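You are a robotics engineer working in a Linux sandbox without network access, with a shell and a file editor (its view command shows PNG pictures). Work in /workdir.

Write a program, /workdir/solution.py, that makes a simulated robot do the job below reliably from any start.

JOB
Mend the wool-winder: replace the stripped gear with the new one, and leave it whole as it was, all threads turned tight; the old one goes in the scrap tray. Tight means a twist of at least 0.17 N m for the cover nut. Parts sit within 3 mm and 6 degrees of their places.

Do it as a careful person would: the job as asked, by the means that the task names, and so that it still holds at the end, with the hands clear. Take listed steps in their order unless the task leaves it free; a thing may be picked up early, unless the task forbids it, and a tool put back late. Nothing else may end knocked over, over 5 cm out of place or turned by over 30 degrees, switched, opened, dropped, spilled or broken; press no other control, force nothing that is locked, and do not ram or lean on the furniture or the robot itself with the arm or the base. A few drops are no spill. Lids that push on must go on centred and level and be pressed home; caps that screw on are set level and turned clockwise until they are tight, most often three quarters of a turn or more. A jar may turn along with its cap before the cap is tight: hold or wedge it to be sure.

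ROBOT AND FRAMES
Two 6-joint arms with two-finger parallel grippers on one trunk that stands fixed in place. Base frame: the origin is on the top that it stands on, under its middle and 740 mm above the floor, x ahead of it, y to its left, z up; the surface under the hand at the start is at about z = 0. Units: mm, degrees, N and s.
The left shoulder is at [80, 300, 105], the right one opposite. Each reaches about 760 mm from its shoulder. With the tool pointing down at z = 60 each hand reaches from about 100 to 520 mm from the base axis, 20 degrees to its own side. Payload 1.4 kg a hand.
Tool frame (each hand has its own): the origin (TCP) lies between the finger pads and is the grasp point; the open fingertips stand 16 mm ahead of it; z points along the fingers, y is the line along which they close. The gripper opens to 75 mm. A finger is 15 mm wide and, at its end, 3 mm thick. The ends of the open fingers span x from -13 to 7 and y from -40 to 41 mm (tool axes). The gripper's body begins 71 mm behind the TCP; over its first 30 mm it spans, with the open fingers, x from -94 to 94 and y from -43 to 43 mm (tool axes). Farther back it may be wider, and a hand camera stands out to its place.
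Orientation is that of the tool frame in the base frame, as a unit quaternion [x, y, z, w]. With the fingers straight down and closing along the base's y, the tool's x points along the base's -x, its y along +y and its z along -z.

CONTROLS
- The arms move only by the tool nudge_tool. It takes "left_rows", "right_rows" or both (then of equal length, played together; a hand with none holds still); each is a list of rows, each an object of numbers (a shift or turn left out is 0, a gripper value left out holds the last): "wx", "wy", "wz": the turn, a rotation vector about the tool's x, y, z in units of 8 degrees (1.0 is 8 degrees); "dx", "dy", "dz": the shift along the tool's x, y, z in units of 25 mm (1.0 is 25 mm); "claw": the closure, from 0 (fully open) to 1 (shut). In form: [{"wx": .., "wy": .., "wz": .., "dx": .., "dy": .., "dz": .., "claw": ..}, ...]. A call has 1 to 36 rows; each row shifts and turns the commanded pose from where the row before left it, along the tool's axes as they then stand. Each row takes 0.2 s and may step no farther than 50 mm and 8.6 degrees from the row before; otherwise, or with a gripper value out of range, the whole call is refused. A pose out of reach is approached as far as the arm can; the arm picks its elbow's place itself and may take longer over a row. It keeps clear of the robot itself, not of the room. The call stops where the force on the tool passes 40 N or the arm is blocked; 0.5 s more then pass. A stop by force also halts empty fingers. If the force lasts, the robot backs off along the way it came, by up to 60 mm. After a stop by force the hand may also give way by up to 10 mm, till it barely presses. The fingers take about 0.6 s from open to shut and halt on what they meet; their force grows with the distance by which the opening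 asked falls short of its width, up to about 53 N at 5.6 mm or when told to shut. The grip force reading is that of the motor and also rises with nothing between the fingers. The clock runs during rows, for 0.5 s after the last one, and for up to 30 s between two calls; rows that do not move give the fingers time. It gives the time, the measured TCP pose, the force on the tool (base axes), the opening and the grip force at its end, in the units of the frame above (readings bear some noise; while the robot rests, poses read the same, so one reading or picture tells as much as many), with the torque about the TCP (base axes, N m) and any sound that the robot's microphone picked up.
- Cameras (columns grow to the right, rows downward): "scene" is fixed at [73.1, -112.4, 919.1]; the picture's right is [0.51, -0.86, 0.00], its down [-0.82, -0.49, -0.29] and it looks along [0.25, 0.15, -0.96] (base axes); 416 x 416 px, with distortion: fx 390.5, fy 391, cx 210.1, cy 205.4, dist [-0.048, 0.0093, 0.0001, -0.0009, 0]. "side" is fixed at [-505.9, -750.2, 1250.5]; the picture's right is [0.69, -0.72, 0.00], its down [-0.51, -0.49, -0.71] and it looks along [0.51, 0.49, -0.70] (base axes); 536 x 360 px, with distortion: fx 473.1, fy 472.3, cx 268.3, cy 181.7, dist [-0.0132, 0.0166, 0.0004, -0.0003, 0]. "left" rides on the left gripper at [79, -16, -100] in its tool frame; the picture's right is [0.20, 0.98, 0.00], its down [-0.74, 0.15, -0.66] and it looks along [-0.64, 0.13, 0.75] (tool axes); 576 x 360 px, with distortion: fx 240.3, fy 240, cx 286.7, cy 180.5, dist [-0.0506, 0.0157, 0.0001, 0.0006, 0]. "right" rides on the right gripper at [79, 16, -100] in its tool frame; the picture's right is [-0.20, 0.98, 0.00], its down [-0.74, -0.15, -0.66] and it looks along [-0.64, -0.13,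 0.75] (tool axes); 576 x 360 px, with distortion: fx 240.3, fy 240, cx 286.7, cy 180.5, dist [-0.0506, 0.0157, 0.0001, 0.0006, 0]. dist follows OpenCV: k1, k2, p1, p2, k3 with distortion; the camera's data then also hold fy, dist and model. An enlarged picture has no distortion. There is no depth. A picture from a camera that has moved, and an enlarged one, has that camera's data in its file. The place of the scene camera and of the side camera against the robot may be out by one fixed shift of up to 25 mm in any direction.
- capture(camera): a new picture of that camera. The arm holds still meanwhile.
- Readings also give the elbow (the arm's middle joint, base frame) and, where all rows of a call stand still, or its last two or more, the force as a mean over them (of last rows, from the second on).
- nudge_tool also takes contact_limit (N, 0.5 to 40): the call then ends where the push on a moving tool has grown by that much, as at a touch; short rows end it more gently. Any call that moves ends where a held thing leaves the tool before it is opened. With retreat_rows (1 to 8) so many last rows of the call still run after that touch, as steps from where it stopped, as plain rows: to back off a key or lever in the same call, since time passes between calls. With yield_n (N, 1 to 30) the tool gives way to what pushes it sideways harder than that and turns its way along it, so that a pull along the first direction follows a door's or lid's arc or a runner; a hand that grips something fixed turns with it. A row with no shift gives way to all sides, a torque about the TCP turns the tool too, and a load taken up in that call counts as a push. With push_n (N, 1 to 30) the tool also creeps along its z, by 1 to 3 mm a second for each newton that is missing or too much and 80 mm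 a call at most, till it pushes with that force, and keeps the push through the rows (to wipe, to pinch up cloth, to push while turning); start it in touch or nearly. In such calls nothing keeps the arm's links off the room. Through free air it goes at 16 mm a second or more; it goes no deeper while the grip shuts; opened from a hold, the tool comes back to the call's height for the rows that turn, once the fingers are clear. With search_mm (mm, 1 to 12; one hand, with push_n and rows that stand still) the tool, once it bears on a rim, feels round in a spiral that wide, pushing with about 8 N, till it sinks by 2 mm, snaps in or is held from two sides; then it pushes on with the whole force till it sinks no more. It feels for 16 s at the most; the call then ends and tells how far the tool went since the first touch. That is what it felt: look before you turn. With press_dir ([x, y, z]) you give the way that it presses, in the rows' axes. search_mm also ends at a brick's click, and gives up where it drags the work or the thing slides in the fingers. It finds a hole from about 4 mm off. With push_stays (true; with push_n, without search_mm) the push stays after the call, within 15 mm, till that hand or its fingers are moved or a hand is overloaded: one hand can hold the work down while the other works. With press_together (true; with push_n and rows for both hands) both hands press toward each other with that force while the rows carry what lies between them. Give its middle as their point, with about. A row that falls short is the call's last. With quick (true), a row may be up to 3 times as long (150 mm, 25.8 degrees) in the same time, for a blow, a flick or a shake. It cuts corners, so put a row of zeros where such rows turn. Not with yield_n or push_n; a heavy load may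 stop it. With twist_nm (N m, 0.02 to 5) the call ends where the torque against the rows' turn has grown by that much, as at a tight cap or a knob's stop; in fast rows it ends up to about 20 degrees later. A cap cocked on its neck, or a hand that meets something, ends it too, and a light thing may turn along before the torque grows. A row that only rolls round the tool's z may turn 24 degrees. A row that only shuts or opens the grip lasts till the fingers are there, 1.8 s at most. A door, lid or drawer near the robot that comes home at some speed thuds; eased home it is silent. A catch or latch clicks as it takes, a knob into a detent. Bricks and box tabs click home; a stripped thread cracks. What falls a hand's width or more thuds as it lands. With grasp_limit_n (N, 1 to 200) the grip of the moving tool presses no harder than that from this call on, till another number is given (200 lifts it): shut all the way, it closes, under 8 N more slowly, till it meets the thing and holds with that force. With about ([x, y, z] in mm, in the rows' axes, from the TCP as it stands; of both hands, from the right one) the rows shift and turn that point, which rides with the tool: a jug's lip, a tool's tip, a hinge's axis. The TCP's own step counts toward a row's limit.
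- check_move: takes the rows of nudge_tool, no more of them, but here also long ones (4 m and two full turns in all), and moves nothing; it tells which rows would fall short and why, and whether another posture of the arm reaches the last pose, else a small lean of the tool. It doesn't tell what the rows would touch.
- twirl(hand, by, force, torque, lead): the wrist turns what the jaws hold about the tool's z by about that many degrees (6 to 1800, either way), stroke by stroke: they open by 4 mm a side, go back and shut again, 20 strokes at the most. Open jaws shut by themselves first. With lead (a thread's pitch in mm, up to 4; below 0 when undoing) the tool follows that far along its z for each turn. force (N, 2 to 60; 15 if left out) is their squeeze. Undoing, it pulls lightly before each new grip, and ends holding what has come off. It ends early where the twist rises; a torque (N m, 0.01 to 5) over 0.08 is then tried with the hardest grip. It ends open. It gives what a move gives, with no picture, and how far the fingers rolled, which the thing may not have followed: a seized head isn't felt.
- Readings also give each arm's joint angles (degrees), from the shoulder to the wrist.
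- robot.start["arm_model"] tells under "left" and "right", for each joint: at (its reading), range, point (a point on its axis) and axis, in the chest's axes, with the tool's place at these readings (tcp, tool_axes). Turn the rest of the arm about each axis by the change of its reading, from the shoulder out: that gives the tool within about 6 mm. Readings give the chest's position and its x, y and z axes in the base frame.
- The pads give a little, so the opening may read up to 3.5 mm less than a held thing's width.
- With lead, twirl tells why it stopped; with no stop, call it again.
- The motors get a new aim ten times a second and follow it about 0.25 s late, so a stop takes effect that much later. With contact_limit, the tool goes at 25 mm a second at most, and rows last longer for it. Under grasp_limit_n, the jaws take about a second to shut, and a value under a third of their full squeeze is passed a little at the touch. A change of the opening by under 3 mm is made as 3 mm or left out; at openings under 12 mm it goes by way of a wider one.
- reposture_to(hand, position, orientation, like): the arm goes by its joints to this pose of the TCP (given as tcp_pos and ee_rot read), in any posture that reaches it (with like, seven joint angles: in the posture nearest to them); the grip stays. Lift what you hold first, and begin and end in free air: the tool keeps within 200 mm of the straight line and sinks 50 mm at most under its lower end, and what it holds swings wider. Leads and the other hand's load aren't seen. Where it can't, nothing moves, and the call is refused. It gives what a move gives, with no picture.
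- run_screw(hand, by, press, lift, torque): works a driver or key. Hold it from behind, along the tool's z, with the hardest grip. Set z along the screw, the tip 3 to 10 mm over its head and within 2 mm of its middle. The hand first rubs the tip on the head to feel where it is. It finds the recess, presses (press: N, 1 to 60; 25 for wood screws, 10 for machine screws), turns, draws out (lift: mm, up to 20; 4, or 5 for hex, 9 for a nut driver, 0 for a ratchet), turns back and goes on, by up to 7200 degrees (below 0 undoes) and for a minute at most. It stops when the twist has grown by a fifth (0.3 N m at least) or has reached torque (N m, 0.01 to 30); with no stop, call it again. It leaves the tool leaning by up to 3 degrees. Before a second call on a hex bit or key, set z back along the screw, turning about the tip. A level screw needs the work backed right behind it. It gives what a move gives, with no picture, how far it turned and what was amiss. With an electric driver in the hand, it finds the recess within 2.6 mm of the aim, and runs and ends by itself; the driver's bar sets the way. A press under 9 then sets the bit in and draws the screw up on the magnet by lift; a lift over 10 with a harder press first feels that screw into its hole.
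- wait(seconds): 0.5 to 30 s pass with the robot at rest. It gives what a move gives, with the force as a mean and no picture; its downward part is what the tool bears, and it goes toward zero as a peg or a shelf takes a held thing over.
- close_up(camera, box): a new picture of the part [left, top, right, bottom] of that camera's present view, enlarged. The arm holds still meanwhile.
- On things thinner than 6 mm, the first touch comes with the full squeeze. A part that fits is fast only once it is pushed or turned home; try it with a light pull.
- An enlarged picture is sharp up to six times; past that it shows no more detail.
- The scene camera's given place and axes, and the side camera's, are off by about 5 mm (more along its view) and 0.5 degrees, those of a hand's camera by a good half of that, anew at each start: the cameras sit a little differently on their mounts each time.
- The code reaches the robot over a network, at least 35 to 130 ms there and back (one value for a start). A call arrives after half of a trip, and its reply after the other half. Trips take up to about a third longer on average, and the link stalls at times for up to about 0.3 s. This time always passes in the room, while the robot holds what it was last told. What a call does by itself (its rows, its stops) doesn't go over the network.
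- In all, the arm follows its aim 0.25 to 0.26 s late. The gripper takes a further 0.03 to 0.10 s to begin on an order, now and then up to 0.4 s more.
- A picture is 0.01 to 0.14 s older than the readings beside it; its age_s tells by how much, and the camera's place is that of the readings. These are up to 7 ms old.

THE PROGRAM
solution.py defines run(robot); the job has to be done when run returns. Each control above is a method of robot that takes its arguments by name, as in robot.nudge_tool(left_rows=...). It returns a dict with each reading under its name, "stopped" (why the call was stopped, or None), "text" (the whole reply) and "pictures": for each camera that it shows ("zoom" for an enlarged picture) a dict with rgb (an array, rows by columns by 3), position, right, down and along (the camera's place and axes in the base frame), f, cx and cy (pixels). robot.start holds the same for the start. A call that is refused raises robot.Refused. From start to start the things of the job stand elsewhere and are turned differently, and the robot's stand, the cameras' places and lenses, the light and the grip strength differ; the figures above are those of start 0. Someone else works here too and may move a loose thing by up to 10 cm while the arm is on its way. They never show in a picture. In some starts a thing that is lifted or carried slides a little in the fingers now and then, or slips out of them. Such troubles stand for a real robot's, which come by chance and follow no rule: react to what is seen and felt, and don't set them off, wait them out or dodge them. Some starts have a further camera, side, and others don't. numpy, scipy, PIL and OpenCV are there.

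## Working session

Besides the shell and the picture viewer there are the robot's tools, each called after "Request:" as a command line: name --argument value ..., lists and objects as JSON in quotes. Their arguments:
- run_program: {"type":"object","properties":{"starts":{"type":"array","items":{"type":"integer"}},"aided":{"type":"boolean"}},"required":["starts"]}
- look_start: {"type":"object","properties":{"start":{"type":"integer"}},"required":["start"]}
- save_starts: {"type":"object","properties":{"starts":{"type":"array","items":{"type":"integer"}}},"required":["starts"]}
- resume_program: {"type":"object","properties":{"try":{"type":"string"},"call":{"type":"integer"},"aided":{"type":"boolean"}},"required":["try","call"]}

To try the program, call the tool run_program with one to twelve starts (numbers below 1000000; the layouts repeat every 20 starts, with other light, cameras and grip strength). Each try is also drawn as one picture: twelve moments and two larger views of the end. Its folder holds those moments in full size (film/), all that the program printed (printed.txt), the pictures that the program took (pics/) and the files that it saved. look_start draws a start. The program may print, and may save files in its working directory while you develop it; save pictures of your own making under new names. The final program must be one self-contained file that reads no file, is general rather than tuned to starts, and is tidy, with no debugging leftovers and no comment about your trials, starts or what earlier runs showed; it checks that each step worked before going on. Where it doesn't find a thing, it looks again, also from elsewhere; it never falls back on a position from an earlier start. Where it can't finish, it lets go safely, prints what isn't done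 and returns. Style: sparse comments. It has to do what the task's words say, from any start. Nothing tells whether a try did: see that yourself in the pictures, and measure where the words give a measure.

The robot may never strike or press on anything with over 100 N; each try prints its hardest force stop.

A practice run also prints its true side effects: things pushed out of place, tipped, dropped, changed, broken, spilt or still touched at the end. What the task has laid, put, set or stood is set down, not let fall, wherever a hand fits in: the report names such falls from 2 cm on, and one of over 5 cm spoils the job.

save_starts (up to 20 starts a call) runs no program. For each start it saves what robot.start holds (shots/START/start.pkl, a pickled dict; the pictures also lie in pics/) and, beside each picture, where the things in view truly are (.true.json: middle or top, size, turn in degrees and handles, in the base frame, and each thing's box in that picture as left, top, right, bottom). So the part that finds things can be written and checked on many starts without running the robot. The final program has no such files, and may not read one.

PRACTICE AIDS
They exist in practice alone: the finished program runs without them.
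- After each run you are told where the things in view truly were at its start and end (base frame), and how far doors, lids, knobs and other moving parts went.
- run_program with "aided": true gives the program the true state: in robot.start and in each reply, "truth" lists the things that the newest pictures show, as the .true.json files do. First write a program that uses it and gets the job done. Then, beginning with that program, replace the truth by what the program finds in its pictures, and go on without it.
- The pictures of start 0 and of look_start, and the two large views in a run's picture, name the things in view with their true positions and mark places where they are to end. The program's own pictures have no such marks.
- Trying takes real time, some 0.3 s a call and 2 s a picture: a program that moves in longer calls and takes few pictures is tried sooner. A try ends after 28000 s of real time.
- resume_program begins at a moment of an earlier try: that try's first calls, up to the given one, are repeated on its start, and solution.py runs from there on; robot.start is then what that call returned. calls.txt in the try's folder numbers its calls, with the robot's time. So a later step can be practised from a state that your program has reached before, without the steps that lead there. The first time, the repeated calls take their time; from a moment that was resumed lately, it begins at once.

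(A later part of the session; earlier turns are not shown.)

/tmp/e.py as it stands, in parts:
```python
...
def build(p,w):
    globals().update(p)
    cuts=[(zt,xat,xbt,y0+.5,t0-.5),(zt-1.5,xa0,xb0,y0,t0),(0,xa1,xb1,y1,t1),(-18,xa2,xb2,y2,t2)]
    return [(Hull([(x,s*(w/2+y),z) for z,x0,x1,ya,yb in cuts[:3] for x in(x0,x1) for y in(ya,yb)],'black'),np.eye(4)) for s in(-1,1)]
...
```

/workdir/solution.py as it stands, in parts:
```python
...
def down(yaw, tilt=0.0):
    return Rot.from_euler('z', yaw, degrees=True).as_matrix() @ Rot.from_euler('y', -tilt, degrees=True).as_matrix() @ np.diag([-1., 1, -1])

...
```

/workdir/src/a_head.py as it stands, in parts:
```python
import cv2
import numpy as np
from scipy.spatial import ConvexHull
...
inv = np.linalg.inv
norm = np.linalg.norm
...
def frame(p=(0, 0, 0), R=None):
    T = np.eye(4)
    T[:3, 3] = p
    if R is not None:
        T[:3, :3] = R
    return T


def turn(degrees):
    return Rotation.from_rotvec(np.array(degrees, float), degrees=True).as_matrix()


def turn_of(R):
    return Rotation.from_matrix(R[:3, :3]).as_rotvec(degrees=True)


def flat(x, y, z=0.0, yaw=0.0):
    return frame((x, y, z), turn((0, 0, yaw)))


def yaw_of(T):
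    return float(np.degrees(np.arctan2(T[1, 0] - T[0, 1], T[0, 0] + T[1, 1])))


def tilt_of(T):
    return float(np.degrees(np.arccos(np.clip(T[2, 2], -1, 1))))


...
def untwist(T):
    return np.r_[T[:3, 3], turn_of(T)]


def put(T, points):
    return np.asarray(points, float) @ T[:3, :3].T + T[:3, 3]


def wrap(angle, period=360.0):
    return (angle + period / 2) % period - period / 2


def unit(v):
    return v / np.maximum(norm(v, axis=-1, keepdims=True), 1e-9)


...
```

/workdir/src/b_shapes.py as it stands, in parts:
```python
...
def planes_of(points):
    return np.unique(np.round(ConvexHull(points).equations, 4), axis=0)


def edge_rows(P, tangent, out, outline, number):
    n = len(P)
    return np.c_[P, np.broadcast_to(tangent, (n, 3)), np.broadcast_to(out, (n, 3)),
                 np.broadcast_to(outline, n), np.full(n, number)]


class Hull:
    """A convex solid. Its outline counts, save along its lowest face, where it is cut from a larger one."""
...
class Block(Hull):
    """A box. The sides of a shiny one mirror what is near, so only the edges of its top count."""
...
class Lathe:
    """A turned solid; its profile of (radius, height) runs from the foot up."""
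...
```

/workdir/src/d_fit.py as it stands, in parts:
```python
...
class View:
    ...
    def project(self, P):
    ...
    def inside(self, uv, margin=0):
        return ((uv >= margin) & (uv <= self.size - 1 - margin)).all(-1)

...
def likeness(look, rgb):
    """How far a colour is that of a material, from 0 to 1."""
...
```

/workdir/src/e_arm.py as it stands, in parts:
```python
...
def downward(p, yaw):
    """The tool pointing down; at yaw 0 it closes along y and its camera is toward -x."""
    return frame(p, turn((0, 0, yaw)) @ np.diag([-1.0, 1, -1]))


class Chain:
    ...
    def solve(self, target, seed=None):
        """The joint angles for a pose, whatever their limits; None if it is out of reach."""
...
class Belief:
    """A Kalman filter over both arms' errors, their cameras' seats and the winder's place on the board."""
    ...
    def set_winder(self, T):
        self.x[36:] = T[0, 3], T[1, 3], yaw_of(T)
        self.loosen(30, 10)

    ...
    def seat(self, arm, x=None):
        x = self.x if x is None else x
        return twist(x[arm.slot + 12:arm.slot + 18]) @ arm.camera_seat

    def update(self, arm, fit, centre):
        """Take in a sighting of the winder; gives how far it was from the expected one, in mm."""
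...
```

View /workdir/pics/m.png

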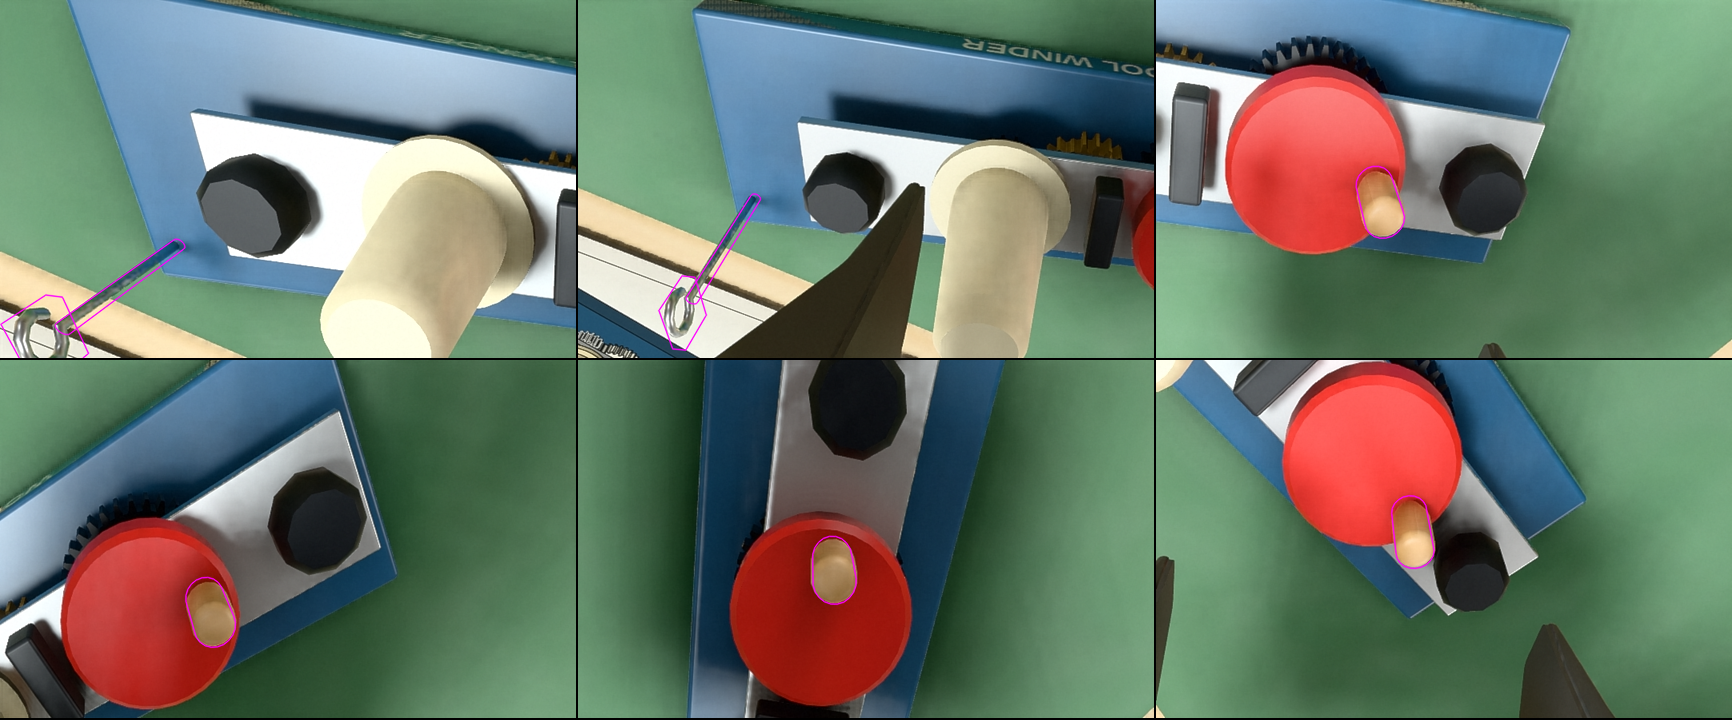

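```bash
cd /workdir && python3 - <<'E'
import re
s=open('src/b_shapes.py').read()
s=s.replace('''def edge_rows(''','''def skin_of(solids, spacing=5.0):
    """Points spread over the hulls of the solids."""
    found = []
    for solid in solids:
        for a, b, c in solid.points[ConvexHull(solid.points).simplices]:
            n = int(max(norm(b - a), norm(c - a), norm(c - b)) / spacing) + 1
            u, v = np.nonzero(np.add.outer(range(n + 1), range(n + 1)) <= n)
            found.append(a + np.outer(u / n, b - a) + np.outer(v / n, c - a))
    points = np.vstack(found)
    points = points[np.argsort(-points[:, 2], kind='stable')]
    return points[np.unique(np.round(points / spacing * 1.3), axis=0, return_index=True)[1]]


def gap_to(hulls, points):
    """The least distance of the points from convex solids, each given by its planes."""
    return min((points @ planes[:, :3].T + planes[:, 3]).max(1).min(initial=99.0) for planes in hulls)


def edge_rows(''',1)
open('src/b_shapes.py','w').write(s)
s=open('src/a_head.py').read()
s=s.replace('''def yaw_of(T):''','''def raised(T, dz):
    return frame((0, 0, dz)) @ T


def yaw_of(T):''')
s=s.replace("import cv2\n","from functools import lru_cache\n\nimport cv2\n")
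open('src/a_head.py','w').write(s)
E
cat > src/c_model.py <<'E'
# ---------------------------------------------------------------- the things
# The winder's frame has x along the base toward the yarn guide and z up from the table.
# A part's own frame has its origin under its axis, at its foot.

BOARD_TOP = 6.0
STUD_X, DRIVE_X, IDLER_X, SPINDLE_X = (-106.0, 76.0), -52.0, -7.0, 23.0

BASE = [Block((-129.8, -42.35, 6), (129.8, 42.35, 19.65), 'blue', shiny=True),
        Lathe([(1.8, 20), (1.8, 82)], None, (122, 30.5)), Block((119.5, 22, 81), (124.5, 38, 97), None),
        Lathe([(26.5, 20), (26.5, 30)], None, (DRIVE_X, 0)), Lathe([(13.5, 20), (13.5, 30)], None, (SPINDLE_X, 0))]
BASE += [Lathe([(6.5, 30), (6.5, 55), (5.5, 56)], None, (x, 0), False) for x in (DRIVE_X, SPINDLE_X)]
BASE += [Lathe([(6, 20), (6, 39.4)], None, (x, 0)) for x in STUD_X]
BASE += [Lathe([(4, 39.4), (4, 54)], None, (x, 0)) for x in STUD_X]
COVER = [Block((-106.95, -19.9, 0), (106.95, 19.9, 5), 'metal', shiny=True),
         Block((-3.7, -15.8, 5), (5.7, 15.8, 19), 'black', 1.0)]
NUT = [Lathe([(10.1, 0), (12.15, 2.6), (12.15, 15), (10.3, 18)], 'black', creases=False)]
WHEEL = [Lathe([(26, 0), (27, 1), (27, 12), (25, 14)], 'red'),
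         Lathe([(5.2, 14), (5.2, 36), (4, 37.6)], None, (-18, 0), False)]
CONE = [Lathe([(25, 0), (25, 4.2), (17.1, 4.2), (13.75, 71.5), (11, 76)], 'cream')]
GEAR = [Lathe([(17.5, 0), (17.5, 10)], None), Lathe([(7, 10), (7, 18)], None)]


def finger_slices(width, cuts):
    """cuts: along the tool's z, the span in x and the thickness."""
    return [Hull([(x, side * (width / 2 + y), z) for z, x0, x1, thick in pair for x in (x0, x1) for y in (0, thick)])
            for side in (-1, 1) for pair in zip(cuts, cuts[1:])]


@lru_cache(None)
def finger_solids(width):
    return finger_slices(width, [(16, -9, 6, 3), (-25, -32, 9, 12), (-55, -60, 11, 28), (-75, -90, 12, 28)]) + [
        Block((-90, -70, -80), (14, 70, -70), None)]


@lru_cache(None)
def hand_solids(width):
    cuts = [(16, -6, 7, 3), (-20, -31, 9, 11), (-40, -51, 10, 20), (-53, -92, 11, 28), (-72, -92, 12, 28)]
    return finger_slices(width, cuts) + [Block((-95, -48, -210), (95, 48, -71), None)]


def fingertips(width):
    cuts = [(16, -3.9, 5.9, 0.2, 2.25), (14.5, -4.5, 6.5, -0.3, 2.75), (0, -18.7, 6.5, 0, 5.3)]
    return [(Hull([(x, side * (width / 2 + y), z) for z, x0, x1, y0, y1 in cuts for x in (x0, x1) for y in (y0, y1)],
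                  'black'), np.eye(4)) for side in (-1, 1)]


E
cat > src/f_hand.py <<'E'
class Setback(Exception):
    """A step didn't work as planned."""


class Arm:
    """Takes and gives poses as the tool truly stands, so far as the belief knows it."""

    def __init__(self, robot, belief, name):
        self.robot, self.belief, self.name, self.slot = robot, belief, name, 18 * (name == 'right')
        self.chain = Chain(robot.start['arm_model'][name], np.array(robot.start['chest position']))
        self.foot = self.chain.points[0, :2]
        self.note(robot.start)
        self.lens = View(robot.start['pictures'][name])
        self.mount = self.camera_seat = inv(self.read) @ self.lens.T
        self.held = None

    def note(self, reply):
        mine = {key[len(self.name) + 1:]: value for key, value in reply.items() if key.startswith(self.name + '_')}
        self.read = frame(mine['tcp_pos'], Rotation.from_quat(mine['ee_rot']).as_matrix())
        self.q, self.width = np.array(mine['joint angles'])[JOINTS], mine['grip_width']
        self.force, self.torque = np.array(mine.get('mean force', mine['force'])), np.array(mine['wrist_torque'])
        self.stopped, self.heard = reply['stopped'], reply.get('heard') or ''

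    def pose(self):
        return self.belief.tool(self, self.read, self.q)

    def camera(self):
        return self.pose() @ self.belief.seat(self)

    def azimuth(self, p):
        return float(np.degrees(np.arctan2(p[1] - self.foot[1], p[0] - self.foot[0])))

    def slack(self, T):
        return self.chain.slack(self.chain.solve(T))

    def leaned(self, T):
        """The pose, leaning outward as far as it has to for the wrist to get there."""
        outward = turn((0, 0, self.azimuth(T[:3, 3])))[:, 1]
        for lean in range(0, 60, 3):
            leaning = frame(T[:3, 3], turn(-lean * outward) @ T[:3, :3])
            q = self.chain.solve(leaning)
            if q is not None and q[3] < self.chain.limits[3, 1] - 4:
                return leaning
        return T

    def line(self, A, B, mm=30.0, degrees=8.0):
        """Poses from A to B, rolling the way that the wrist can."""
        def numbers(T):
            tilt = unit(np.cross((0, 0, -1), T[:3, 2])) * (180 - tilt_of(T))
            yaw = yaw_of(turn(-tilt) @ T[:3, :3] @ downward((0, 0, 0), 0)[:3, :3])
            return np.r_[T[:3, 3], tilt[:2], self.azimuth(T[:3, 3]) + wrap(yaw - self.azimuth(T[:3, 3]))]

        a, b = numbers(A), numbers(B)
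        count = int(max(norm((b - a)[:3]) / mm, norm((b - a)[3:]) / degrees)) + 2
        steps = np.r_[0.5, np.ones(count - 2), 0.5]
        return [frame(v[:3], turn((v[3], v[4], 0)) @ downward((0, 0, 0), v[5])[:3, :3])
                for v in a + np.outer(np.cumsum(steps) / steps.sum(), b - a)]

    def reading_for(self, T, q):
        read = T
        for _ in range(2):
            q = self.chain.solve(read, q)
            if q is None:
                raise Setback('a pose is out of reach')
            read = read @ inv(self.belief.tool(self, read, q)) @ T
        return read, q

    def nudge(self, rows, **options):
        for first in range(0, len(rows), 36):
            self.note(self.robot.nudge_tool(**{self.name + '_rows': rows[first:first + 36]}, **options))
            if self.stopped:
                return False
        return True

    def follow(self, poses, aim=None, **options):
        """Go through the poses, from where the tool is or else from where it was last aimed."""
        last, q = (self.read, self.q) if aim is None else self.reading_for(aim, self.q)
        rows = []
        for T in poses:
            read, q = self.reading_for(T, q)
            step = untwist(inv(last) @ read) / (25, 25, 25, 8, 8, 8)
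            count = int(max(norm(step[:3]) / 1.95, norm(step[3:]) / 1.07)) + 1
            rows += [dict(zip(('dx', 'dy', 'dz', 'wx', 'wy', 'wz'), map(float, step / count)))] * count
            last = read
        return self.nudge(rows, **options)

    def go(self, T, mm=30.0, aim=None, **options):
        return self.follow(self.line(self.pose() if aim is None else aim, T, mm), aim, **options)

    def settle(self, T, within=0.4, tries=4):
        for _ in range(tries):
            miss = untwist(inv(T) @ self.pose())
            if norm(miss[:2]) < within and abs(miss[2]) < 1.5 and norm(miss[3:]) < 0.6:
                break
            self.follow([T])

    def jaws(self, width, force=200):
        self.nudge([{'claw': float(np.clip(1 - width / 75, 0, 1))}], grasp_limit_n=force)

    def look(self, spots=(), whole=True):
        """Pictures of the hand's camera: the whole view and an enlarged one of each (point, size) in it."""
        views = [View(self.robot.capture(camera=self.name)['pictures'][self.name])] if whole else []
        back, size = inv(self.camera()), self.lens.size
        for point, mm in spots:
            P = put(back, point)
            uv = self.lens.project(P)
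            if P[2] > 30 and self.lens.inside(uv, -20):
                half = size * np.clip(mm * self.lens.f / P[2] / size[1], 1 / 6, 0.7) / 2
                uv = np.clip(uv, half, size - half)
                box = [int(v) for v in np.r_[uv - half, uv + half]]
                views.append(View(self.robot.close_up(camera=self.name, box=box)['pictures']['zoom']))
        if views:
            self.read = views[-1].T @ inv(self.mount)
        return views

    def find_fingertips(self):
        """The camera's true seat, from the open fingertips in its view."""
        tool = self.pose()
        views = self.look([(put(tool, (0, side * self.width / 2, 6)), 50) for side in (-1, 1)])
        fit = Fit(views, fingertips(self.width), inv(self.camera_seat), [3, 3, 3, 0.3, 0.3, 0.3], (), (0, 0, 10))
        if fit.match > 0.5:
            self.camera_seat = inv(fit.T)
        return fit.match > 0.5


E
cat > src/g_bench.py <<'E'
# ---------------------------------------------------------------- the bench

class Part:
    """T is its pose in the frame of its holder: the winder, an arm or, with None, the bench."""

    def __init__(self, name, solids, seat, grip=0.0, width=0.0):
        self.name, self.solids, self.seat, self.grip, self.width = name, solids, seat, grip, width
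        self.skin, self.hulls = skin_of(solids), [planes_of(solid.points) for solid in solids]
        self.height, self.radius = self.skin[:, 2].max(), norm(self.skin[:, :2], axis=1).max()
        self.holder, self.T = 'winder', seat


class Bench:
    def __init__(self, robot):
        self.robot, self.belief = robot, Belief()
        self.left, self.right = self.arms = [Arm(robot, self.belief, name) for name in ('left', 'right')]
        self.base = Part('base', BASE, np.eye(4))
        self.cover = Part('cover', COVER, flat(-15, 0, 39.4), 22.5, 9.4)
        self.nuts = [Part('nut', NUT, flat(x, 0, 44.4), 21, 24) for x in STUD_X]
        self.wheel = Part('hand wheel', WHEEL, flat(DRIVE_X, 0, 46.4), 17.5, 54)
        self.cone = Part('cone', CONE, flat(SPINDLE_X, 0, 46.4), 48, 30)
        self.old = Part('stripped gear', GEAR, flat(IDLER_X, 0, 20), 18, 35)
        self.parts = [self.base, self.cover, *self.nuts, self.wheel, self.cone, self.old]
        self.backdrop = np.zeros((0, 3))

    def pose_of(self, part):
        if part.holder is None:
            return part.T
        return (self.belief.winder() if part.holder == 'winder' else part.holder.pose()) @ part.T

    def hand_over(self, part, holder):
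        T = self.pose_of(part)
        for arm in self.arms:
            arm.held = part if arm is holder else None if arm.held is part else arm.held
        part.holder, part.T = holder, np.eye(4)
        part.T = inv(self.pose_of(part)) @ T

    def obstacles(self, arm, skip=()):
        points = [put(self.pose_of(part), part.skin) for part in self.parts
                  if part not in skip and part.holder is not arm]
        points += [put(other.pose(), skin_of(hand_solids(round(other.width)), 12)) for other in self.arms
                   if other is not arm]
        return np.vstack(points + [self.backdrop])

    @staticmethod
    def clearance(points, poses, width, load=None):
        """How near the hand, and a load given as (part, pose in the tool), comes to the points."""
        hulls, least = [solid.pieces[0] for solid in hand_solids(round(width))], 99.0
        for T in poses:
            near = put(inv(T), points[norm(points - T[:3, 3], axis=1) < 240])
            least = min(least, gap_to(hulls, near))
            if load:
                least = min(least, gap_to(load[0].hulls, put(inv(load[1]), near)))
        return least

    def travel(self, arm, goal, skip=()):
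        """Go up as little as clears everything, across and down."""
        start, points = arm.pose(), self.obstacles(arm, skip)
        load = arm.held and (arm.held, arm.held.T)
        lowest = max(start[2, 3], goal[2, 3], 36 + (arm.held.T[2, 3] if load else 16))
        if norm((goal - start)[:2, 3]) < 15 and norm(turn_of(inv(start) @ goal)) < 10:
            corners = [start, goal]
        else:
            for height in np.arange(lowest, 260, 8):
                over = [arm.leaned(raised(T, height - T[2, 3])) for T in (start, goal)]
                if self.clearance(points, arm.line(*over, 12, 8), arm.width, load) > 7:
                    break
            else:
                raise Setback('there is no free way')
            corners = [start, *over, goal]
        poses = [T for A, B in zip(corners, corners[1:]) if norm(untwist(inv(A) @ B)) > 0.1 for T in arm.line(A, B)]
        if not arm.follow(poses):
            raise Setback('the hand was stopped on its way')

    def screens(self, arm, parts):
        """All that may hide the parts from the arm's camera, in that camera's frame."""
        back = inv(arm.camera())
        found = [(solid, back @ self.pose_of(part)) for part in self.parts if part not in parts
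                 for solid in part.solids]
        return found + [(solid, back @ other.pose()) for other in self.arms
                        for solid in finger_solids(round(other.width))]

    def sight_winder(self, arm, rough=False):
        winder = self.belief.winder()
        parts = [part for part in self.parts if part.holder == 'winder']
        solids = [(solid, part.T) for part in parts for solid in part.solids]
        centre = put(inv(winder), arm.pose()[:3, 3]) * (1, 1, 0) + (0, 0, 40)
        views = arm.look([(put(winder, (x, 0, 30)), 100) for x in (-95, -10, 85)])
        screens, guess = self.screens(arm, parts), inv(arm.camera()) @ winder
        if rough:
            guess = Fit(views[:1], solids, guess, [10, 10, 10, 5, 5, 5], screens, centre, (16, 8, 3)).T
        fit = Fit(views, solids, guess, [3, 3, 3, 1, 1, 1], screens, centre, (5, 2, 1))
        gap = self.belief.update(arm, fit, centre)
        return fit, gap


E
cat > exp/harness.py <<'E'

# ================= development harness (not part of the final program)
import pickle, time, sys, os, types
np.set_printoptions(precision=2, suppress=True, linewidth=200)
OUT = open('dev.txt', 'a') if not globals().get('OFFLINE') else sys.stdout
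def say(*a):
    print(*a, file=OUT); OUT.flush()
class Logged:
    def __init__(s, robot, n=0):
        s.r, s.n, s.log, s.truth, s.start, s.Refused, s.t = robot, n, [], {}, robot.start, robot.Refused, 0
        s.keep('start', {}, robot.start, 0)
    def keep(s, name, kw, rep, dt):
        for t in rep.get('truth') or []: s.truth[t['name']] = t
        r = dict(rep); s.t = r.get('time_s', s.t)
        r['pictures'] = {c: {k: v for k, v in p.items() if k != 'rgb'} for c, p in (rep.get('pictures') or {}).items()}
        with open('log.pkl', 'ab') as f: pickle.dump(dict(n=s.n, name=name, kw=kw, rep=r, dt=dt), f)
        s.last = rep
    def __getattr__(s, name):
        def call(**kw):
            t = time.time(); rep = getattr(s.r, name)(**kw); s.n += 1
            s.keep(name, kw, rep, time.time() - t)
            if rep.get('stopped') or rep.get('heard'): say('      [%d] %s heard=%s' % (s.n, (rep.get('stopped') or '')[:110], rep.get('heard')))
            return rep
        return call
def _register():
    m = types.ModuleType('sol_dev'); sys.modules['sol_dev'] = m
    for k, v in list(globals().items()):
        if isinstance(v, type) and v.__module__ in (__name__, 'sol_dev', 'builtins') and k[0].isupper() and v.__name__ == k:
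            v.__module__ = 'sol_dev'; setattr(m, k, v)
def checkpoint(job, tag=''):
    _register()
    class P(pickle.Pickler):
        def persistent_id(s, o): return 'robot' if isinstance(o, Logged) else None
    with open('ck_%04d.pkl' % job.robot.n, 'wb') as f: P(f).dump(job)
    say('== checkpoint', job.robot.n, tag, 't=%.0f' % job.robot.t)
def restore(run, n, robot):
    _register()
    class U(pickle.Unpickler):
        def persistent_load(s, p): return robot
    return U(open('/workdir/runs/%s/ck_%04d.pkl' % (run, n), 'rb')).load()
def tell(job, *names):
    r = job.robot.capture(camera='scene')
    for t in r.get('truth') or []:
        if any(n in t['name'] for n in names): say('      truth', t['name'], t.get('centre'), t['yaw'], t.get('tilt'), t.get('foot_top_z'))
def brief(T): return '(%.1f %.1f %.1f yaw %.1f tilt %.1f)' % (*T[:3, 3], yaw_of(T @ downward((0, 0, 0), 0)) if T[2, 2] < 0 else yaw_of(T), min(tilt_of(T), 180 - tilt_of(T)))
E
cat > build.sh <<'E'
#!/bin/bash
# build.sh            -> final solution.py ;  build.sh exp/x.py -> dev build
cd /workdir
if [ -z "$1" ]; then cat src/[a-z]_*.py > solution.py; else cat src/[a-z]_*.py exp/harness.py "$@" > solution.py; fi
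python3 -m py_compile solution.py && rm -rf __pycache__
E
chmod +x build.sh
python3 - <<'E'
import json,glob,numpy as np
for s in range(20):
    T={t['name']:t for f in sorted(glob.glob(f'/workdir/shots/{s}/pics/*.true.json')) for t in json.load(open(f))}
    w=T['winder base']; c=np.array(w['centre'][:2]); a=np.radians(w['yaw']); u=np.array([np.cos(a),np.sin(a)])
    L=np.array([60,300]);R=np.array([60,-300]); d=lambda p,b:int(np.linalg.norm(np.array(p[:2])-b))
    g=T.get('new gear',{}).get('centre',[0,0]); tr=T['scrap tray']['centre']; b=T['project board']; l=T['winder leaflet']
    print(s,c,w['yaw'],'L',[d(c+x*u,L) for x in(-106,-52,23,76)],'R',[d(c+x*u,R) for x in(-7,23,76)],'gear',d(g,L),d(g,R),'tray',d(tr,L),d(tr,R),'board',b['centre'][:2],b['yaw'],'leaf',l['centre'][:2],l['yaw'],l['size'])
E
```

```text
Traceback (most recent call last):
  File "<stdin>", line 3, in <module>
TypeError: string indices must be integers, not 'str'
```

```bash
cd /workdir && python3 - <<'E'
import json,glob,numpy as np
def things(f):
    j=json.load(open(f)); return j if isinstance(j,list) else j['things']
for s in range(20):
    T={t['name']:t for f in sorted(glob.glob(f'/workdir/shots/{s}/pics/*.true.json')) for t in things(f)}
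    w=T['winder base']; c=np.array(w['centre'][:2]); a=np.radians(w['yaw']); u=np.array([np.cos(a),np.sin(a)])
    L=np.array([60,300]);R=np.array([60,-300]); d=lambda p,b:int(np.linalg.norm(np.array(p[:2])-b))
    g=T.get('new gear',{}).get('centre',[0,0]); tr=T['scrap tray']['centre']; b=T['project board']; l=T['winder leaflet']
    print(s,c,w['yaw'],'L',[d(c+x*u,L) for x in(-106,-52,23,76)],'R',[d(c+x*u,R) for x in(-7,23,76)],'gear',d(g,L),d(g,R),'tray',d(tr,L),d(tr,R),'board',b['centre'][:2],b['yaw'],'leaf',l['centre'][:2],l['yaw'],l['size'])
E
```

```text
0 [337. 159.] -67.0 L [239, 273, 328, 372] R [540, 522, 495] gear 486 214 tray 619 319 board [317.0, 61.0] -91.0 leaf [579.0, 29.0] -91.0 [420.0, 193.0, 265.0]
1 [296. 213.] -125.0 L [296, 269, 246, 243] R [571, 542, 490] gear 359 349 tray 549 334 board [520.0, 130.0] -90.0 leaf [580.0, 126.0] -90.0 [420.0, 193.0, 265.0]
2 [298. 108.] -100.0 L [270, 284, 317, 348] R [478, 450, 401] gear 613 188 tray 443 224 board [317.0, -46.0] -91.0 leaf [583.0, -78.0] -89.0 [420.0, 193.0, 265.0]
3 [302. 102.] -87.0 L [253, 280, 328, 368] R [475, 450, 408] gear 614 167 tray 519 209 board [303.0, -25.0] -92.0 leaf [586.0, 65.0] -90.0 [420.0, 193.0, 265.0]
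4 [304.  77.] -68.0 L [239, 284, 351, 400] R [453, 436, 410] gear 538 222 tray 497 151 board [297.0, 61.0] -88.0 leaf [579.0, 48.0] -91.0 [420.0, 193.0, 265.0]
5 [249. 110.] -73.0 L [181, 223, 288, 337] R [456, 434, 397] gear 414 254 tray 593 279 board [270.0, 66.0] -90.0 leaf [534.0, 131.0] -90.0 [420.0, 193.0, 265.0]
6 [309.  81.] -54.0 L [229, 281, 354, 406] R [457, 447, 433] gear 547 200 tray 661 317 board [319.0, 14.0] -90.0 leaf [579.0, 66.0] -90.0 [420.0, 193.0, 265.0]
7 [228.  22.] -87.0 L [236, 280, 345, 393] R [369, 343, 300] gear 583 119 tray 682 158 board [300.0, -122.0] -86.0 leaf [579.0, -178.0] -89.0 [420.0, 193.0, 265.0]
8 [314. 106.] -75.0 L [244, 280, 338, 382] R [483, 463, 430] gear 439 233 tray 630 315 board [308.0, 46.0] -89.0 leaf [581.0, 39.0] -91.0 [420.0, 193.0, 265.0]
9 [281. 212.] -89.0 L [219, 223, 247, 276] R [564, 536, 489] gear 548 223 tray 431 210 board [313.0, 38.0] -92.0 leaf [580.0, 130.0] -90.0 [420.0, 193.0, 265.0]
10 [305. 126.] -58.0 L [206, 253, 321, 371] R [494, 481, 460] gear 478 231 tray 600 303 board [303.0, 72.0] -92.0 leaf [580.0, -51.0] -90.0 [420.0, 193.0, 265.0]
11 [290. 166.] -124.0 L [292, 274, 265, 271] R [526, 496, 444] gear 527 178 tray 614 267 board [305.0, -29.0] -89.0 leaf [574.0, -26.0] -90.0 [420.0, 193.0, 265.0]
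12 [334. 187.] -90.0 L [274, 280, 305, 332] R [564, 538, 493] gear 415 239 tray 594 303 board [285.0, 75.0] -89.0 leaf [572.0, 159.0] -86.0 [420.0, 193.0, 265.0]
13 [221. 203.] -92.0 L [164, 168, 200, 234] R [534, 506, 455] gear 319 341 tray 638 315 board [291.0, 33.0] -86.0 leaf [580.0, 80.0] -90.0 [420.0, 193.0, 265.0]
14 [290.  43.] -130.0 L [346, 341, 348, 363] R [419, 390, 337] gear 483 189 tray 698 181 board [298.0, -92.0] -90.0 leaf [566.0, -44.0] -90.0 [420.0, 193.0, 265.0]
15 [224. 164.] -79.0 L [147, 175, 231, 276] R [498, 472, 428] gear 608 168 tray 697 311 board [296.0, -32.0] -87.0 leaf [576.0, -132.0] -87.0 [420.0, 193.0, 265.0]
16 [320. 130.] -67.0 L [230, 269, 330, 376] R [506, 489, 462] gear 379 293 tray 574 195 board [298.0, 46.0] -85.0 leaf [580.0, 80.0] -90.0 [420.0, 193.0, 265.0]
17 [278. 106.] -102.0 L [256, 269, 303, 335] R [467, 438, 388] gear 288 349 tray 687 253 board [520.0, -70.0] -90.0 leaf [566.0, -61.0] -90.0 [420.0, 193.0, 265.0]
18 [323. 163.] -117.0 L [314, 300, 297, 306] R [539, 509, 456] gear 378 281 tray 498 210 board [302.0, 124.0] -87.0 leaf [578.0, 115.0] -90.0 [420.0, 193.0, 265.0]
19 [332.  29.] -93.0 L [322, 351, 399, 438] R [432, 408, 368] gear 559 280 tray 313 326 board [520.0, 30.0] -90.0 leaf [583.0, 106.0] -89.0 [420.0, 193.0, 265.0]
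```

```bash
cd /workdir && cat >> src/d_fit.py <<'E'
def outline(half_x, half_y, z, count=40):
    a = np.linspace(0, 2 * np.pi, count, endpoint=False)
    round_ = np.c_[np.cos(a), np.sin(a)]
    return np.c_[round_ / np.abs(round_).max(1)[:, None] * (half_x, half_y), np.full(count, z)]


def ring(radius, z, count=12):
    a = np.linspace(0, 2 * np.pi, count, endpoint=False)
    return np.c_[radius * np.cos(a), radius * np.sin(a), np.full(count, z)]


def search(view, camera, marks, z, middle, span, yaws, step):
    """The level pose at which the colours best match the marks, (look, wanted or not, points), and how well."""
    back, maps = inv(camera), {look: likeness(look, view.smooth) for look, _, _ in marks}

    def best(middle, span, yaws, step):
        x, y = (np.arange(-(s // step), s // step + 1) * step + m for m, s in zip(middle, span))
        spots = np.c_[np.repeat(x, len(y)), np.tile(y, len(x)), np.full(len(x) * len(y), z)]
        scores = np.ones((len(yaws), len(spots)))
        for score, yaw in zip(scores, yaws):
            for look, wanted, points in marks:
                uv = view.project(put(back, spots)[:, None] + points @ (back[:3, :3] @ turn((0, 0, yaw))).T)
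                u, v = np.moveaxis(np.clip(np.round(uv), 0, view.size - 1).astype(int), 2, 0)
                score *= np.where(view.inside(uv), np.abs(maps[look][v, u] - (not wanted)), 0.4).mean(1)
        i, j = np.unravel_index(scores.argmax(), scores.shape)
        near = (scores > 0.97 * scores[i, j]) & (norm(spots - spots[j], axis=1) < 3 * step)
        near &= np.abs(np.array(yaws) - yaws[i])[:, None] < 20
        return spots[np.nonzero(near)[1]].mean(0), np.array(yaws)[np.nonzero(near)[0]].mean(), scores[i, j]

    spot, yaw, _ = best(middle, span, yaws, step)
    fine = yaw + np.linspace(-1, 1, 9) * (yaws[1] - yaws[0]) if len(yaws) > 1 else yaws
    spot, yaw, score = best(spot[:2], (1.5 * step, 1.5 * step), fine, step / 3)
    return flat(*spot, yaw), float(score)


E
cat > src/d_marks.py <<'E'
MARKS = {
    'board': [('green', True, outline(362, 132, 0, 80)), ('green', False, outline(378, 148, 0, 80))],
    'base': [('blue', True, outline(123, 35, 20)), ('blue', False, outline(138, 51, 12))],
    'winder': [('red', True, ring(15, 56) + (DRIVE_X, 0, 0))],
    'tray': [('orange', True, np.vstack([outline(45, 37, 18, 24), ring(20, 4)])),
             ('orange', False, outline(58, 50, 18, 24))],
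    'new gear': [('white', True, np.vstack([ring(12, 8), ring(8, 8)])), ('white', False, ring(25, 5)),
                 ('green', True, ring(27, 0))],
}


E
cat > /tmp/s.py <<'E'
exec(open('/workdir/exp/dbg.py').read())
import json
def things(f):
    j=json.load(open(f)); return j if isinstance(j,list) else j['things']
for s in range(20):
    st=pickle.load(open(f'/workdir/shots/{s}/start.pkl','rb')); v=View(st['pictures']['scene'])
    T={t['name']:t for f in sorted(glob.glob(f'/workdir/shots/{s}/pics/*scene.true.json')) for t in things(f)}
    t0=time.time(); out=[]
    B,sb=search(v,v.T,MARKS['board'],6,(300,0),(100,200),np.arange(-102,-77,4),8)
    W,sw=search(v,v.T,MARKS['base']+MARKS['winder'],0,B[:2,3],(150,370),np.arange(-180,180,10),12)
    R,sr=search(v,v.T,MARKS['tray'],6,B[:2,3],(190,400),np.arange(-180,0,12),10)
    G,sg=search(v,v.T,MARKS['new gear'],6,B[:2,3],(170,400),[0],5)
    for n,X,sc in(('project board',B,sb),('winder base',W,sw),('scrap tray',R,sr),('new gear',G,sg)):
        t=T.get(n)
        out.append('%5.2f %4.0f %4.0f %4.0f |'%(sc,*(X[:2,3]-t['centre'][:2]),wrap(yaw_of(X)-t['yaw'],180)*(n!='new gear')) if t else '%5.2f  unseen        |'%sc)
    print('%2d'%s,*out,'%.1fs'%(time.time()-t0))
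E
python3 /tmp/s.py
```

```text
 0  0.94    5    5    0 |  0.75    9    7    1 |  0.90    5    3    1 |  1.00    4    4   -0 | 1.3s
 1  0.69 -197    7   -1 |  0.77   13    3   -2 |  1.00   16    1    1 |  1.00   14    2   -0 | 1.2s
 2  0.89   -2   -2    0 |  0.57    1   -4    0 |  0.94   -6   -5    0 |  1.00    1   -9   -0 | 1.0s
 3  0.73   -8    8   -0 |  0.61   -7    4   -1 |  0.98   -9    3   -0 |  1.00  -10    2   -0 | 1.4s
 4  0.68   23    2   -1 |  0.76   20    2    0 |  0.78   18   -1    0 |  0.76   21   -2   -0 | 1.2s
 5  0.92    6  -23    1 |  0.51    6  -20    0 |  0.97    7  -23    2 |  1.00    7  -25    0 | 1.1s
 6  0.87   -1  -11   -1 |  0.45    0   -4   -2 |  1.00   -0  -11   -1 |  0.98   -2  -10    0 | 1.1s
 7  0.72    7   -7   -0 |  0.62    9   -5    0 |  0.25   -8   -7  -23 |  0.55    7   -7   -0 | 1.2s
 8  0.72    4  -12   -0 |  0.40   10   -0    0 |  0.99    5   -8    0 |  1.00    2   -9   -0 | 1.2s
 9  0.89    1    2    0 |  0.79   -0    4   -0 |  1.00   -1    2   -0 |  1.00   -0   -1   -0 | 1.4s
10  0.72   11   -3    0 |  0.35   10    9    0 |  0.86   11    1    2 |  1.00   11   -1    0 | 1.5s
11  0.92   -9   -1    0 |  0.50  -10    4   -1 |  1.00  -12    3   -1 |  1.00  -11    2    0 | 1.1s
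12  0.74   -2  -13   -0 |  0.76    3   -7    2 |  0.98   -3  -12    0 |  1.00   -4  -11    0 | 1.0s
13  0.73  -10  -11   -0 |  0.73   -4  -13   -0 |  1.00  -12  -10   -0 |  1.00   -9   -9    0 | 1.0s
14  0.89    5    1   -0 |  0.53    5    4    0 |  0.83    5   -2   -1 |  1.00    4   -1   -0 | 1.0s
15  0.87    1    2   -0 |  0.77    1    6    0 |  1.00    1    3   -1 |  1.00    0   -0   -0 | 1.1s
16  0.78  -12  -13    0 |  0.74  -12   -1    2 |  0.99  -12   -7    0 |  1.00  -12   -6   -0 | 1.0s
17  0.79 -215    4    1 |  0.66   -1   16    1 |  1.00   -1   18    1 |  0.36   13   16   -0 | 1.0s
18  0.65    4   12    0 |  0.32    6   11    2 |  0.86    2   11   -2 |  0.76    7   12    0 | 1.0s
19  0.84 -203   11    1 |  0.45    3  -14    0 |  1.00   -3  -14    0 |  1.00    4  -17   -0 | 1.2s
```

```bash
cd /workdir && python3 - <<'E'
s=open('src/g_bench.py').read()
s=s.replace('''        self.parts = [self.base, self.cover, *self.nuts, self.wheel, self.cone, self.old]
        self.backdrop = np.zeros((0, 3))
''','''        self.new = Part('new gear', GEAR, self.old.seat, 18, 35)
        self.tray = Part('tray', TRAY, np.eye(4))
        self.parts = [self.base, self.cover, *self.nuts, self.wheel, self.cone, self.old, self.new, self.tray]
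        self.new.holder = self.tray.holder = None
        self.board = flat(0, 0, -999)
''')
s=s.replace("return np.vstack(points + [self.backdrop])","return np.vstack(points + [put(self.board, LEAFLET)])")
open('src/g_bench.py','w').write(s)
s=open('src/c_model.py').read()
s=s.replace('''

def finger_slices''','''TRAY = [Block((-50, -42.5, 0), (50, 42.5, 4), None)]
TRAY += [Block((x, -42.5, 4), (x + 3, 42.5, 22), None) for x in (-50, 47)]
TRAY += [Block((-50, y, 4), (50, y + 3, 22), None) for y in (-42.5, 39.5)]
LEAFLET = np.array([(x, 155 + 0.33 * z, z) for x in range(-420, 421, 20) for z in range(0, 270, 15)], float)


def finger_slices''',1)
open('src/c_model.py','w').write(s)
E
cat > src/h_job.py <<'E'
# ---------------------------------------------------------------- the job

class Job(Bench):
    def rest(self, arm):
        side = np.sign(arm.foot[1])
        self.travel(arm, downward((210, side * 490, 150), side * 50))

    def survey(self):
        view = View(self.robot.capture(camera='scene')['pictures']['scene'])
        self.board, _ = search(view, view.T, MARKS['board'], BOARD_TOP, (300, 0), (100, 200), range(-102, -77, 4), 8)
        middle = self.board[:2, 3]
        winder, _ = search(view, view.T, MARKS['base'] + MARKS['winder'], 0, middle, (150, 370), range(-180, 180, 10), 12)
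        self.tray.T, _ = search(view, view.T, MARKS['tray'], BOARD_TOP, middle, (190, 400), range(-180, 0, 12), 10)
        self.new.T, _ = search(view, view.T, MARKS['new gear'], BOARD_TOP, middle, (170, 400), [0], 5)
        self.belief.set_winder(winder)

    def viewpoint(self, arm, point, back, z, roll):
        yaw = arm.azimuth(point) + roll
        return arm.leaned(downward(put(flat(point[0], point[1], z, yaw), (-back, 0, 0)), yaw))

    def calibrate(self):
        arm, seen = self.left, self.belief.winder()
        for roll in (0, 50, -50):
            self.travel(arm, self.viewpoint(arm, self.belief.winder()[:3, 3], 30, 155, roll))
            if roll == 0:
                say('tips', arm.find_fingertips(), arm.camera_seat[:3, 3])
                view, yaw = arm.look()[0], yaw_of(seen)
                T, score = search(view, arm.camera(), MARKS['base'] + MARKS['winder'], 0, seen[:2, 3], (60, 60),
                                  yaw + np.arange(-12, 13, 4), 6)
                say('search', brief(T), score)
                self.belief.set_winder(T)
            fit, gap = self.sight_winder(arm, roll == 0)
            say('sight', '%.2f' % fit.match, fit.count, gap, brief(self.belief.winder()))
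        shift = frame((self.belief.winder() - seen)[:3, 3])
        self.board, self.tray.T, self.new.T = shift @ self.board, shift @ self.tray.T, shift @ self.new.T

    def opening(self, part):
        return min(75, part.width + 20)

    def ease(self, arm, T, width, points):
        """How well the hand gets to a pose and up from it: 1 with room to spare, below 0 not at all."""
        room = self.clearance(points, [raised(T, dz) for dz in (0, 12, 25)], width)
        return min(1, (room - 1.5) / 8, (min(arm.slack(T), arm.slack(raised(T, 20))) - 2) / 15)

    def grasps(self, arm, part, places):
        """The grasps, in the part's frame, that serve at all these poses of it, the best first."""
        points, found = self.obstacles(arm, [part]), []
        for yaw in (90, 270) if part is self.cover else range(0, 360, 10):
            grasp = downward((0, 0, part.grip), yaw)
            ease = min(self.ease(arm, T @ grasp, self.opening(part), points) for T in places)
            roll = max(abs(wrap(yaw_of(T) + yaw - arm.azimuth(T[:3, 3]))) for T in places)
            found += [(ease - roll / 1000, grasp)] * (ease > 0)
        return [grasp for _, grasp in sorted(found, key=lambda item: -item[0])]

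    def free_places(self, part, near, more=()):
        """Poses on the board where the part stands clear of all else, the handiest first."""
        back, taken = inv(self.board), np.ones((75, 190), np.uint8)
        taken[:4] = taken[-4:] = taken[:, :4] = taken[:, -4:] = 0
        inside = cv2.distanceTransform(taken, cv2.DIST_L2, 5) * 4
        taken[:] = 1

        def cells(points):
            return tuple(np.moveaxis(np.clip(np.round(points[..., 1::-1] / 4 + (37, 94.5)), 0, (74, 189)).astype(int), -1, 0))

        for other, T in [(p, self.pose_of(p)) for p in self.parts if p is not part and p.holder not in self.arms] + list(more):
            taken[cells(put(back @ T, other.skin))] = 0
        free = cv2.distanceTransform(taken, cv2.DIST_L2, 5) * 4
        spots = np.array([(x, y, 0) for x in range(-360, 361, 12) for y in range(-132, 133, 12)], float)
        rim, found = part.skin[part.skin[:, 2] < 3][::3], []
        wanted = 70 if part is self.cone else 45
        for yaw in range(-75, 91, 15) if part is self.cover else [yaw_of(back @ self.pose_of(part))]:
            under = cells(spots[:, None] + rim @ turn((0, 0, yaw)).T)
            room, edge = free[under].min(1), inside[under].min(1)
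            cost = norm(put(self.board, spots)[:, :2] - near, axis=1) + 6 * np.maximum(wanted - room, 0)
            cost += 4 * np.maximum(25 - edge, 0)
            found += [(c, self.board @ flat(*spot, yaw)) for c, spot, fits in zip(cost, spots, (room > 14) & (edge > 5)) if fits]
        return [T for _, T in sorted(found, key=lambda item: item[0])]

    def parking(self, arm, part, grasp, more=()):
        points = np.vstack([self.obstacles(arm, [part])] + [put(T, other.skin) for other, T in more])
        here, best = self.pose_of(part), (0, None)
        for rank, T in enumerate(self.free_places(part, here[:2, 3], more)[:400]):
            if 170 < norm(T[:2, 3] - arm.foot) < 440:
                best = max(best, (self.ease(arm, T @ grasp, self.opening(part), points), T), key=lambda item: item[0])
                if best[0] > 1 - rank / 300:
                    break
        if best[1] is None:
            raise Setback('there is no room for the ' + part.name)
        return best[1]

    def hold_pose(self, arm, spot, hands):
        """How the shut hand best bears on the spot, clear of the other hand's poses, and with what room."""
        points = np.vstack([put(self.pose_of(part), part.skin) for part in self.parts] + [put(self.board, LEAFLET)])
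        others = np.vstack([put(T, skin_of(hand_solids(75), 12)) for T in hands])
        best = (0, None)
        for lean, swing, roll in product(range(25, 66, 10), range(-40, 41, 20), range(-90, 91, 30)):
            R = turn((0, 0, arm.azimuth(spot) + swing)) @ turn((0, -lean, 0)) @ downward(spot, roll)[:3, :3]
            T = frame(spot - R @ np.r_[np.clip(-20 * R[2, :2], (-5, -2.5), (5, 2.5)), 16], R)
            ease = min((self.clearance(others, [T, raised(T, 20)], 0) - 5) / 30, 1) - (lean + abs(swing)) / 500
            if ease > best[0]:
                ease = min(ease, (self.clearance(points, [raised(T, 12)], 0) - 3) / 7)
            if ease > best[0]:
                ease = min(ease, (min(arm.slack(T), arm.slack(raised(T, 40))) - 2) / 15)
            best = max(best, (ease, T), key=lambda item: item[0])
        return best

    def hold_down(self, arm, spot, T):
        winder = self.belief.winder()
        arm.jaws(0, 20)
        self.travel(arm, raised(T, 35))
        fit, gap = self.sight_winder(arm, True)
        say('hold sight', '%.2f' % fit.match, fit.count, gap, brief(self.belief.winder()))
        T = self.belief.winder() @ inv(winder) @ T
        arm.go(raised(T, 6))
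        arm.settle(raised(T, 6), 0.8)
        arm.go(raised(T, -5), 1.5, contact_limit=4)
        say('hold touch', untwist(inv(T) @ arm.pose()), arm.force)
        arm.nudge([{}] * 8, push_n=25, push_stays=True, press_dir=[float(v) for v in -arm.pose()[2, :3]])
        say('hold push', untwist(inv(T) @ arm.pose()), arm.force)

    def seize(self, arm, part, grasp, force=200):
        arm.jaws(self.opening(part))
        self.travel(arm, arm.leaned(raised(self.pose_of(part) @ grasp, 26)))
        fit, gap = self.sight_winder(arm)
        say('sight', '%.2f' % fit.match, fit.count, gap, brief(self.belief.winder()))
        T = self.pose_of(part) @ grasp
        arm.go(raised(T, 20))
        arm.go(T, 4, contact_limit=8)
        arm.settle(T)
        say('at grasp', untwist(inv(T) @ arm.pose()), arm.force)
        arm.jaws(0, force)
        say('gripped', untwist(inv(T) @ arm.pose()), arm.force, arm.width)
        return T

    def set_down(self, arm, place):
        part = arm.held
        T = place @ inv(part.T)
        self.travel(arm, raised(T, 8))
        arm.go(raised(T, -6), 1.5, contact_limit=4)
        say('set down', untwist(inv(T) @ arm.pose()), arm.force, arm.width)
        self.hand_over(part, None)
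        part.T = flat(*part.T[:2, 3], BOARD_TOP, yaw_of(part.T))
        arm.jaws(self.opening(part))
        arm.go(raised(arm.pose(), 25))


E
sed -i 's/^from functools import lru_cache$/from functools import lru_cache\nfrom itertools import product/' src/a_head.py
cat > exp/e6.py <<'E'
def pull(job, part, spot):
    arm, other = job.left, job.right
    spot = put(job.belief.winder(), spot); P = job.pose_of(part); t = time.time()
    options = [(job.hold_pose(other, spot, [raised(P @ g, dz) for dz in (0, 30)]), g) for g in job.grasps(arm, part, [P])[:12:3]]
    (ease, H), grasp = max(options, key=lambda o: o[0][0])
    say('hold', [round(o[0][0], 2) for o in options], brief(H), brief(P @ grasp), time.time() - t)
    job.hold_down(other, spot, H)
    job.robot.capture(camera='side') if 'side' in job.robot.start['pictures'] else None
    T = job.seize(arm, part, grasp, 40)
    job.hand_over(part, arm)
    job.robot.capture(camera='side') if 'side' in job.robot.start['pictures'] else None
    for k in range(1, 8):
        arm.go(raised(T, 2 * k), 1, aim=raised(T, 2 * k - 2)); say('  pull', k, (arm.pose() - T)[:3, 3], arm.force, job.robot.last['right_force'], arm.width)
    arm.go(raised(T, 22))
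    tell(job, 'base', part.name.split()[-1])
    other.note(job.robot.last)
    other.go(raised(H, 35)); say('released', brief(other.pose()), brief(raised(H, 35)))
    if part is job.wheel: job.rest(other)
    else: job.travel(other, other.leaned(frame((H[:3, 3] + (210, -490, 150)) / 2 * (1, 1, 0) + (0, 0, 150), H[:3, :3])))
    cover = job.parking(arm, job.cover, job.grasps(arm, job.cover, [job.pose_of(job.cover)])[0]) if 0 else job.free_places(job.cover, job.belief.winder()[:2, 3])[0]
    place = job.parking(arm, part, part.T is None or inv(part.T), [(job.cover, cover)]); say('park', brief(place), 'cover', brief(cover))
    job.set_down(arm, place); tell(job, part.name.split()[-1]); say('  believed', brief(part.T))

def run(robot):
    job = Job(Logged(robot))
    for arm in job.arms: job.rest(arm)
    job.survey(); job.calibrate(); say('right tips', job.right.find_fingertips(), job.right.camera_seat[:3, 3]); tell(job, 'base', 'new gear', 'tray', 'board'); say(brief(job.new.T), brief(job.tray.T), brief(job.board))
    checkpoint(job, 'calibrated')
    pull(job, job.cone, (76, 0, 62.4)); checkpoint(job, 'cone off')
    pull(job, job.wheel, (23, 0, 56)); checkpoint(job, 'wheel off')
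E
./build.sh exp/e6.py && echo ok
```

```text
ok
```

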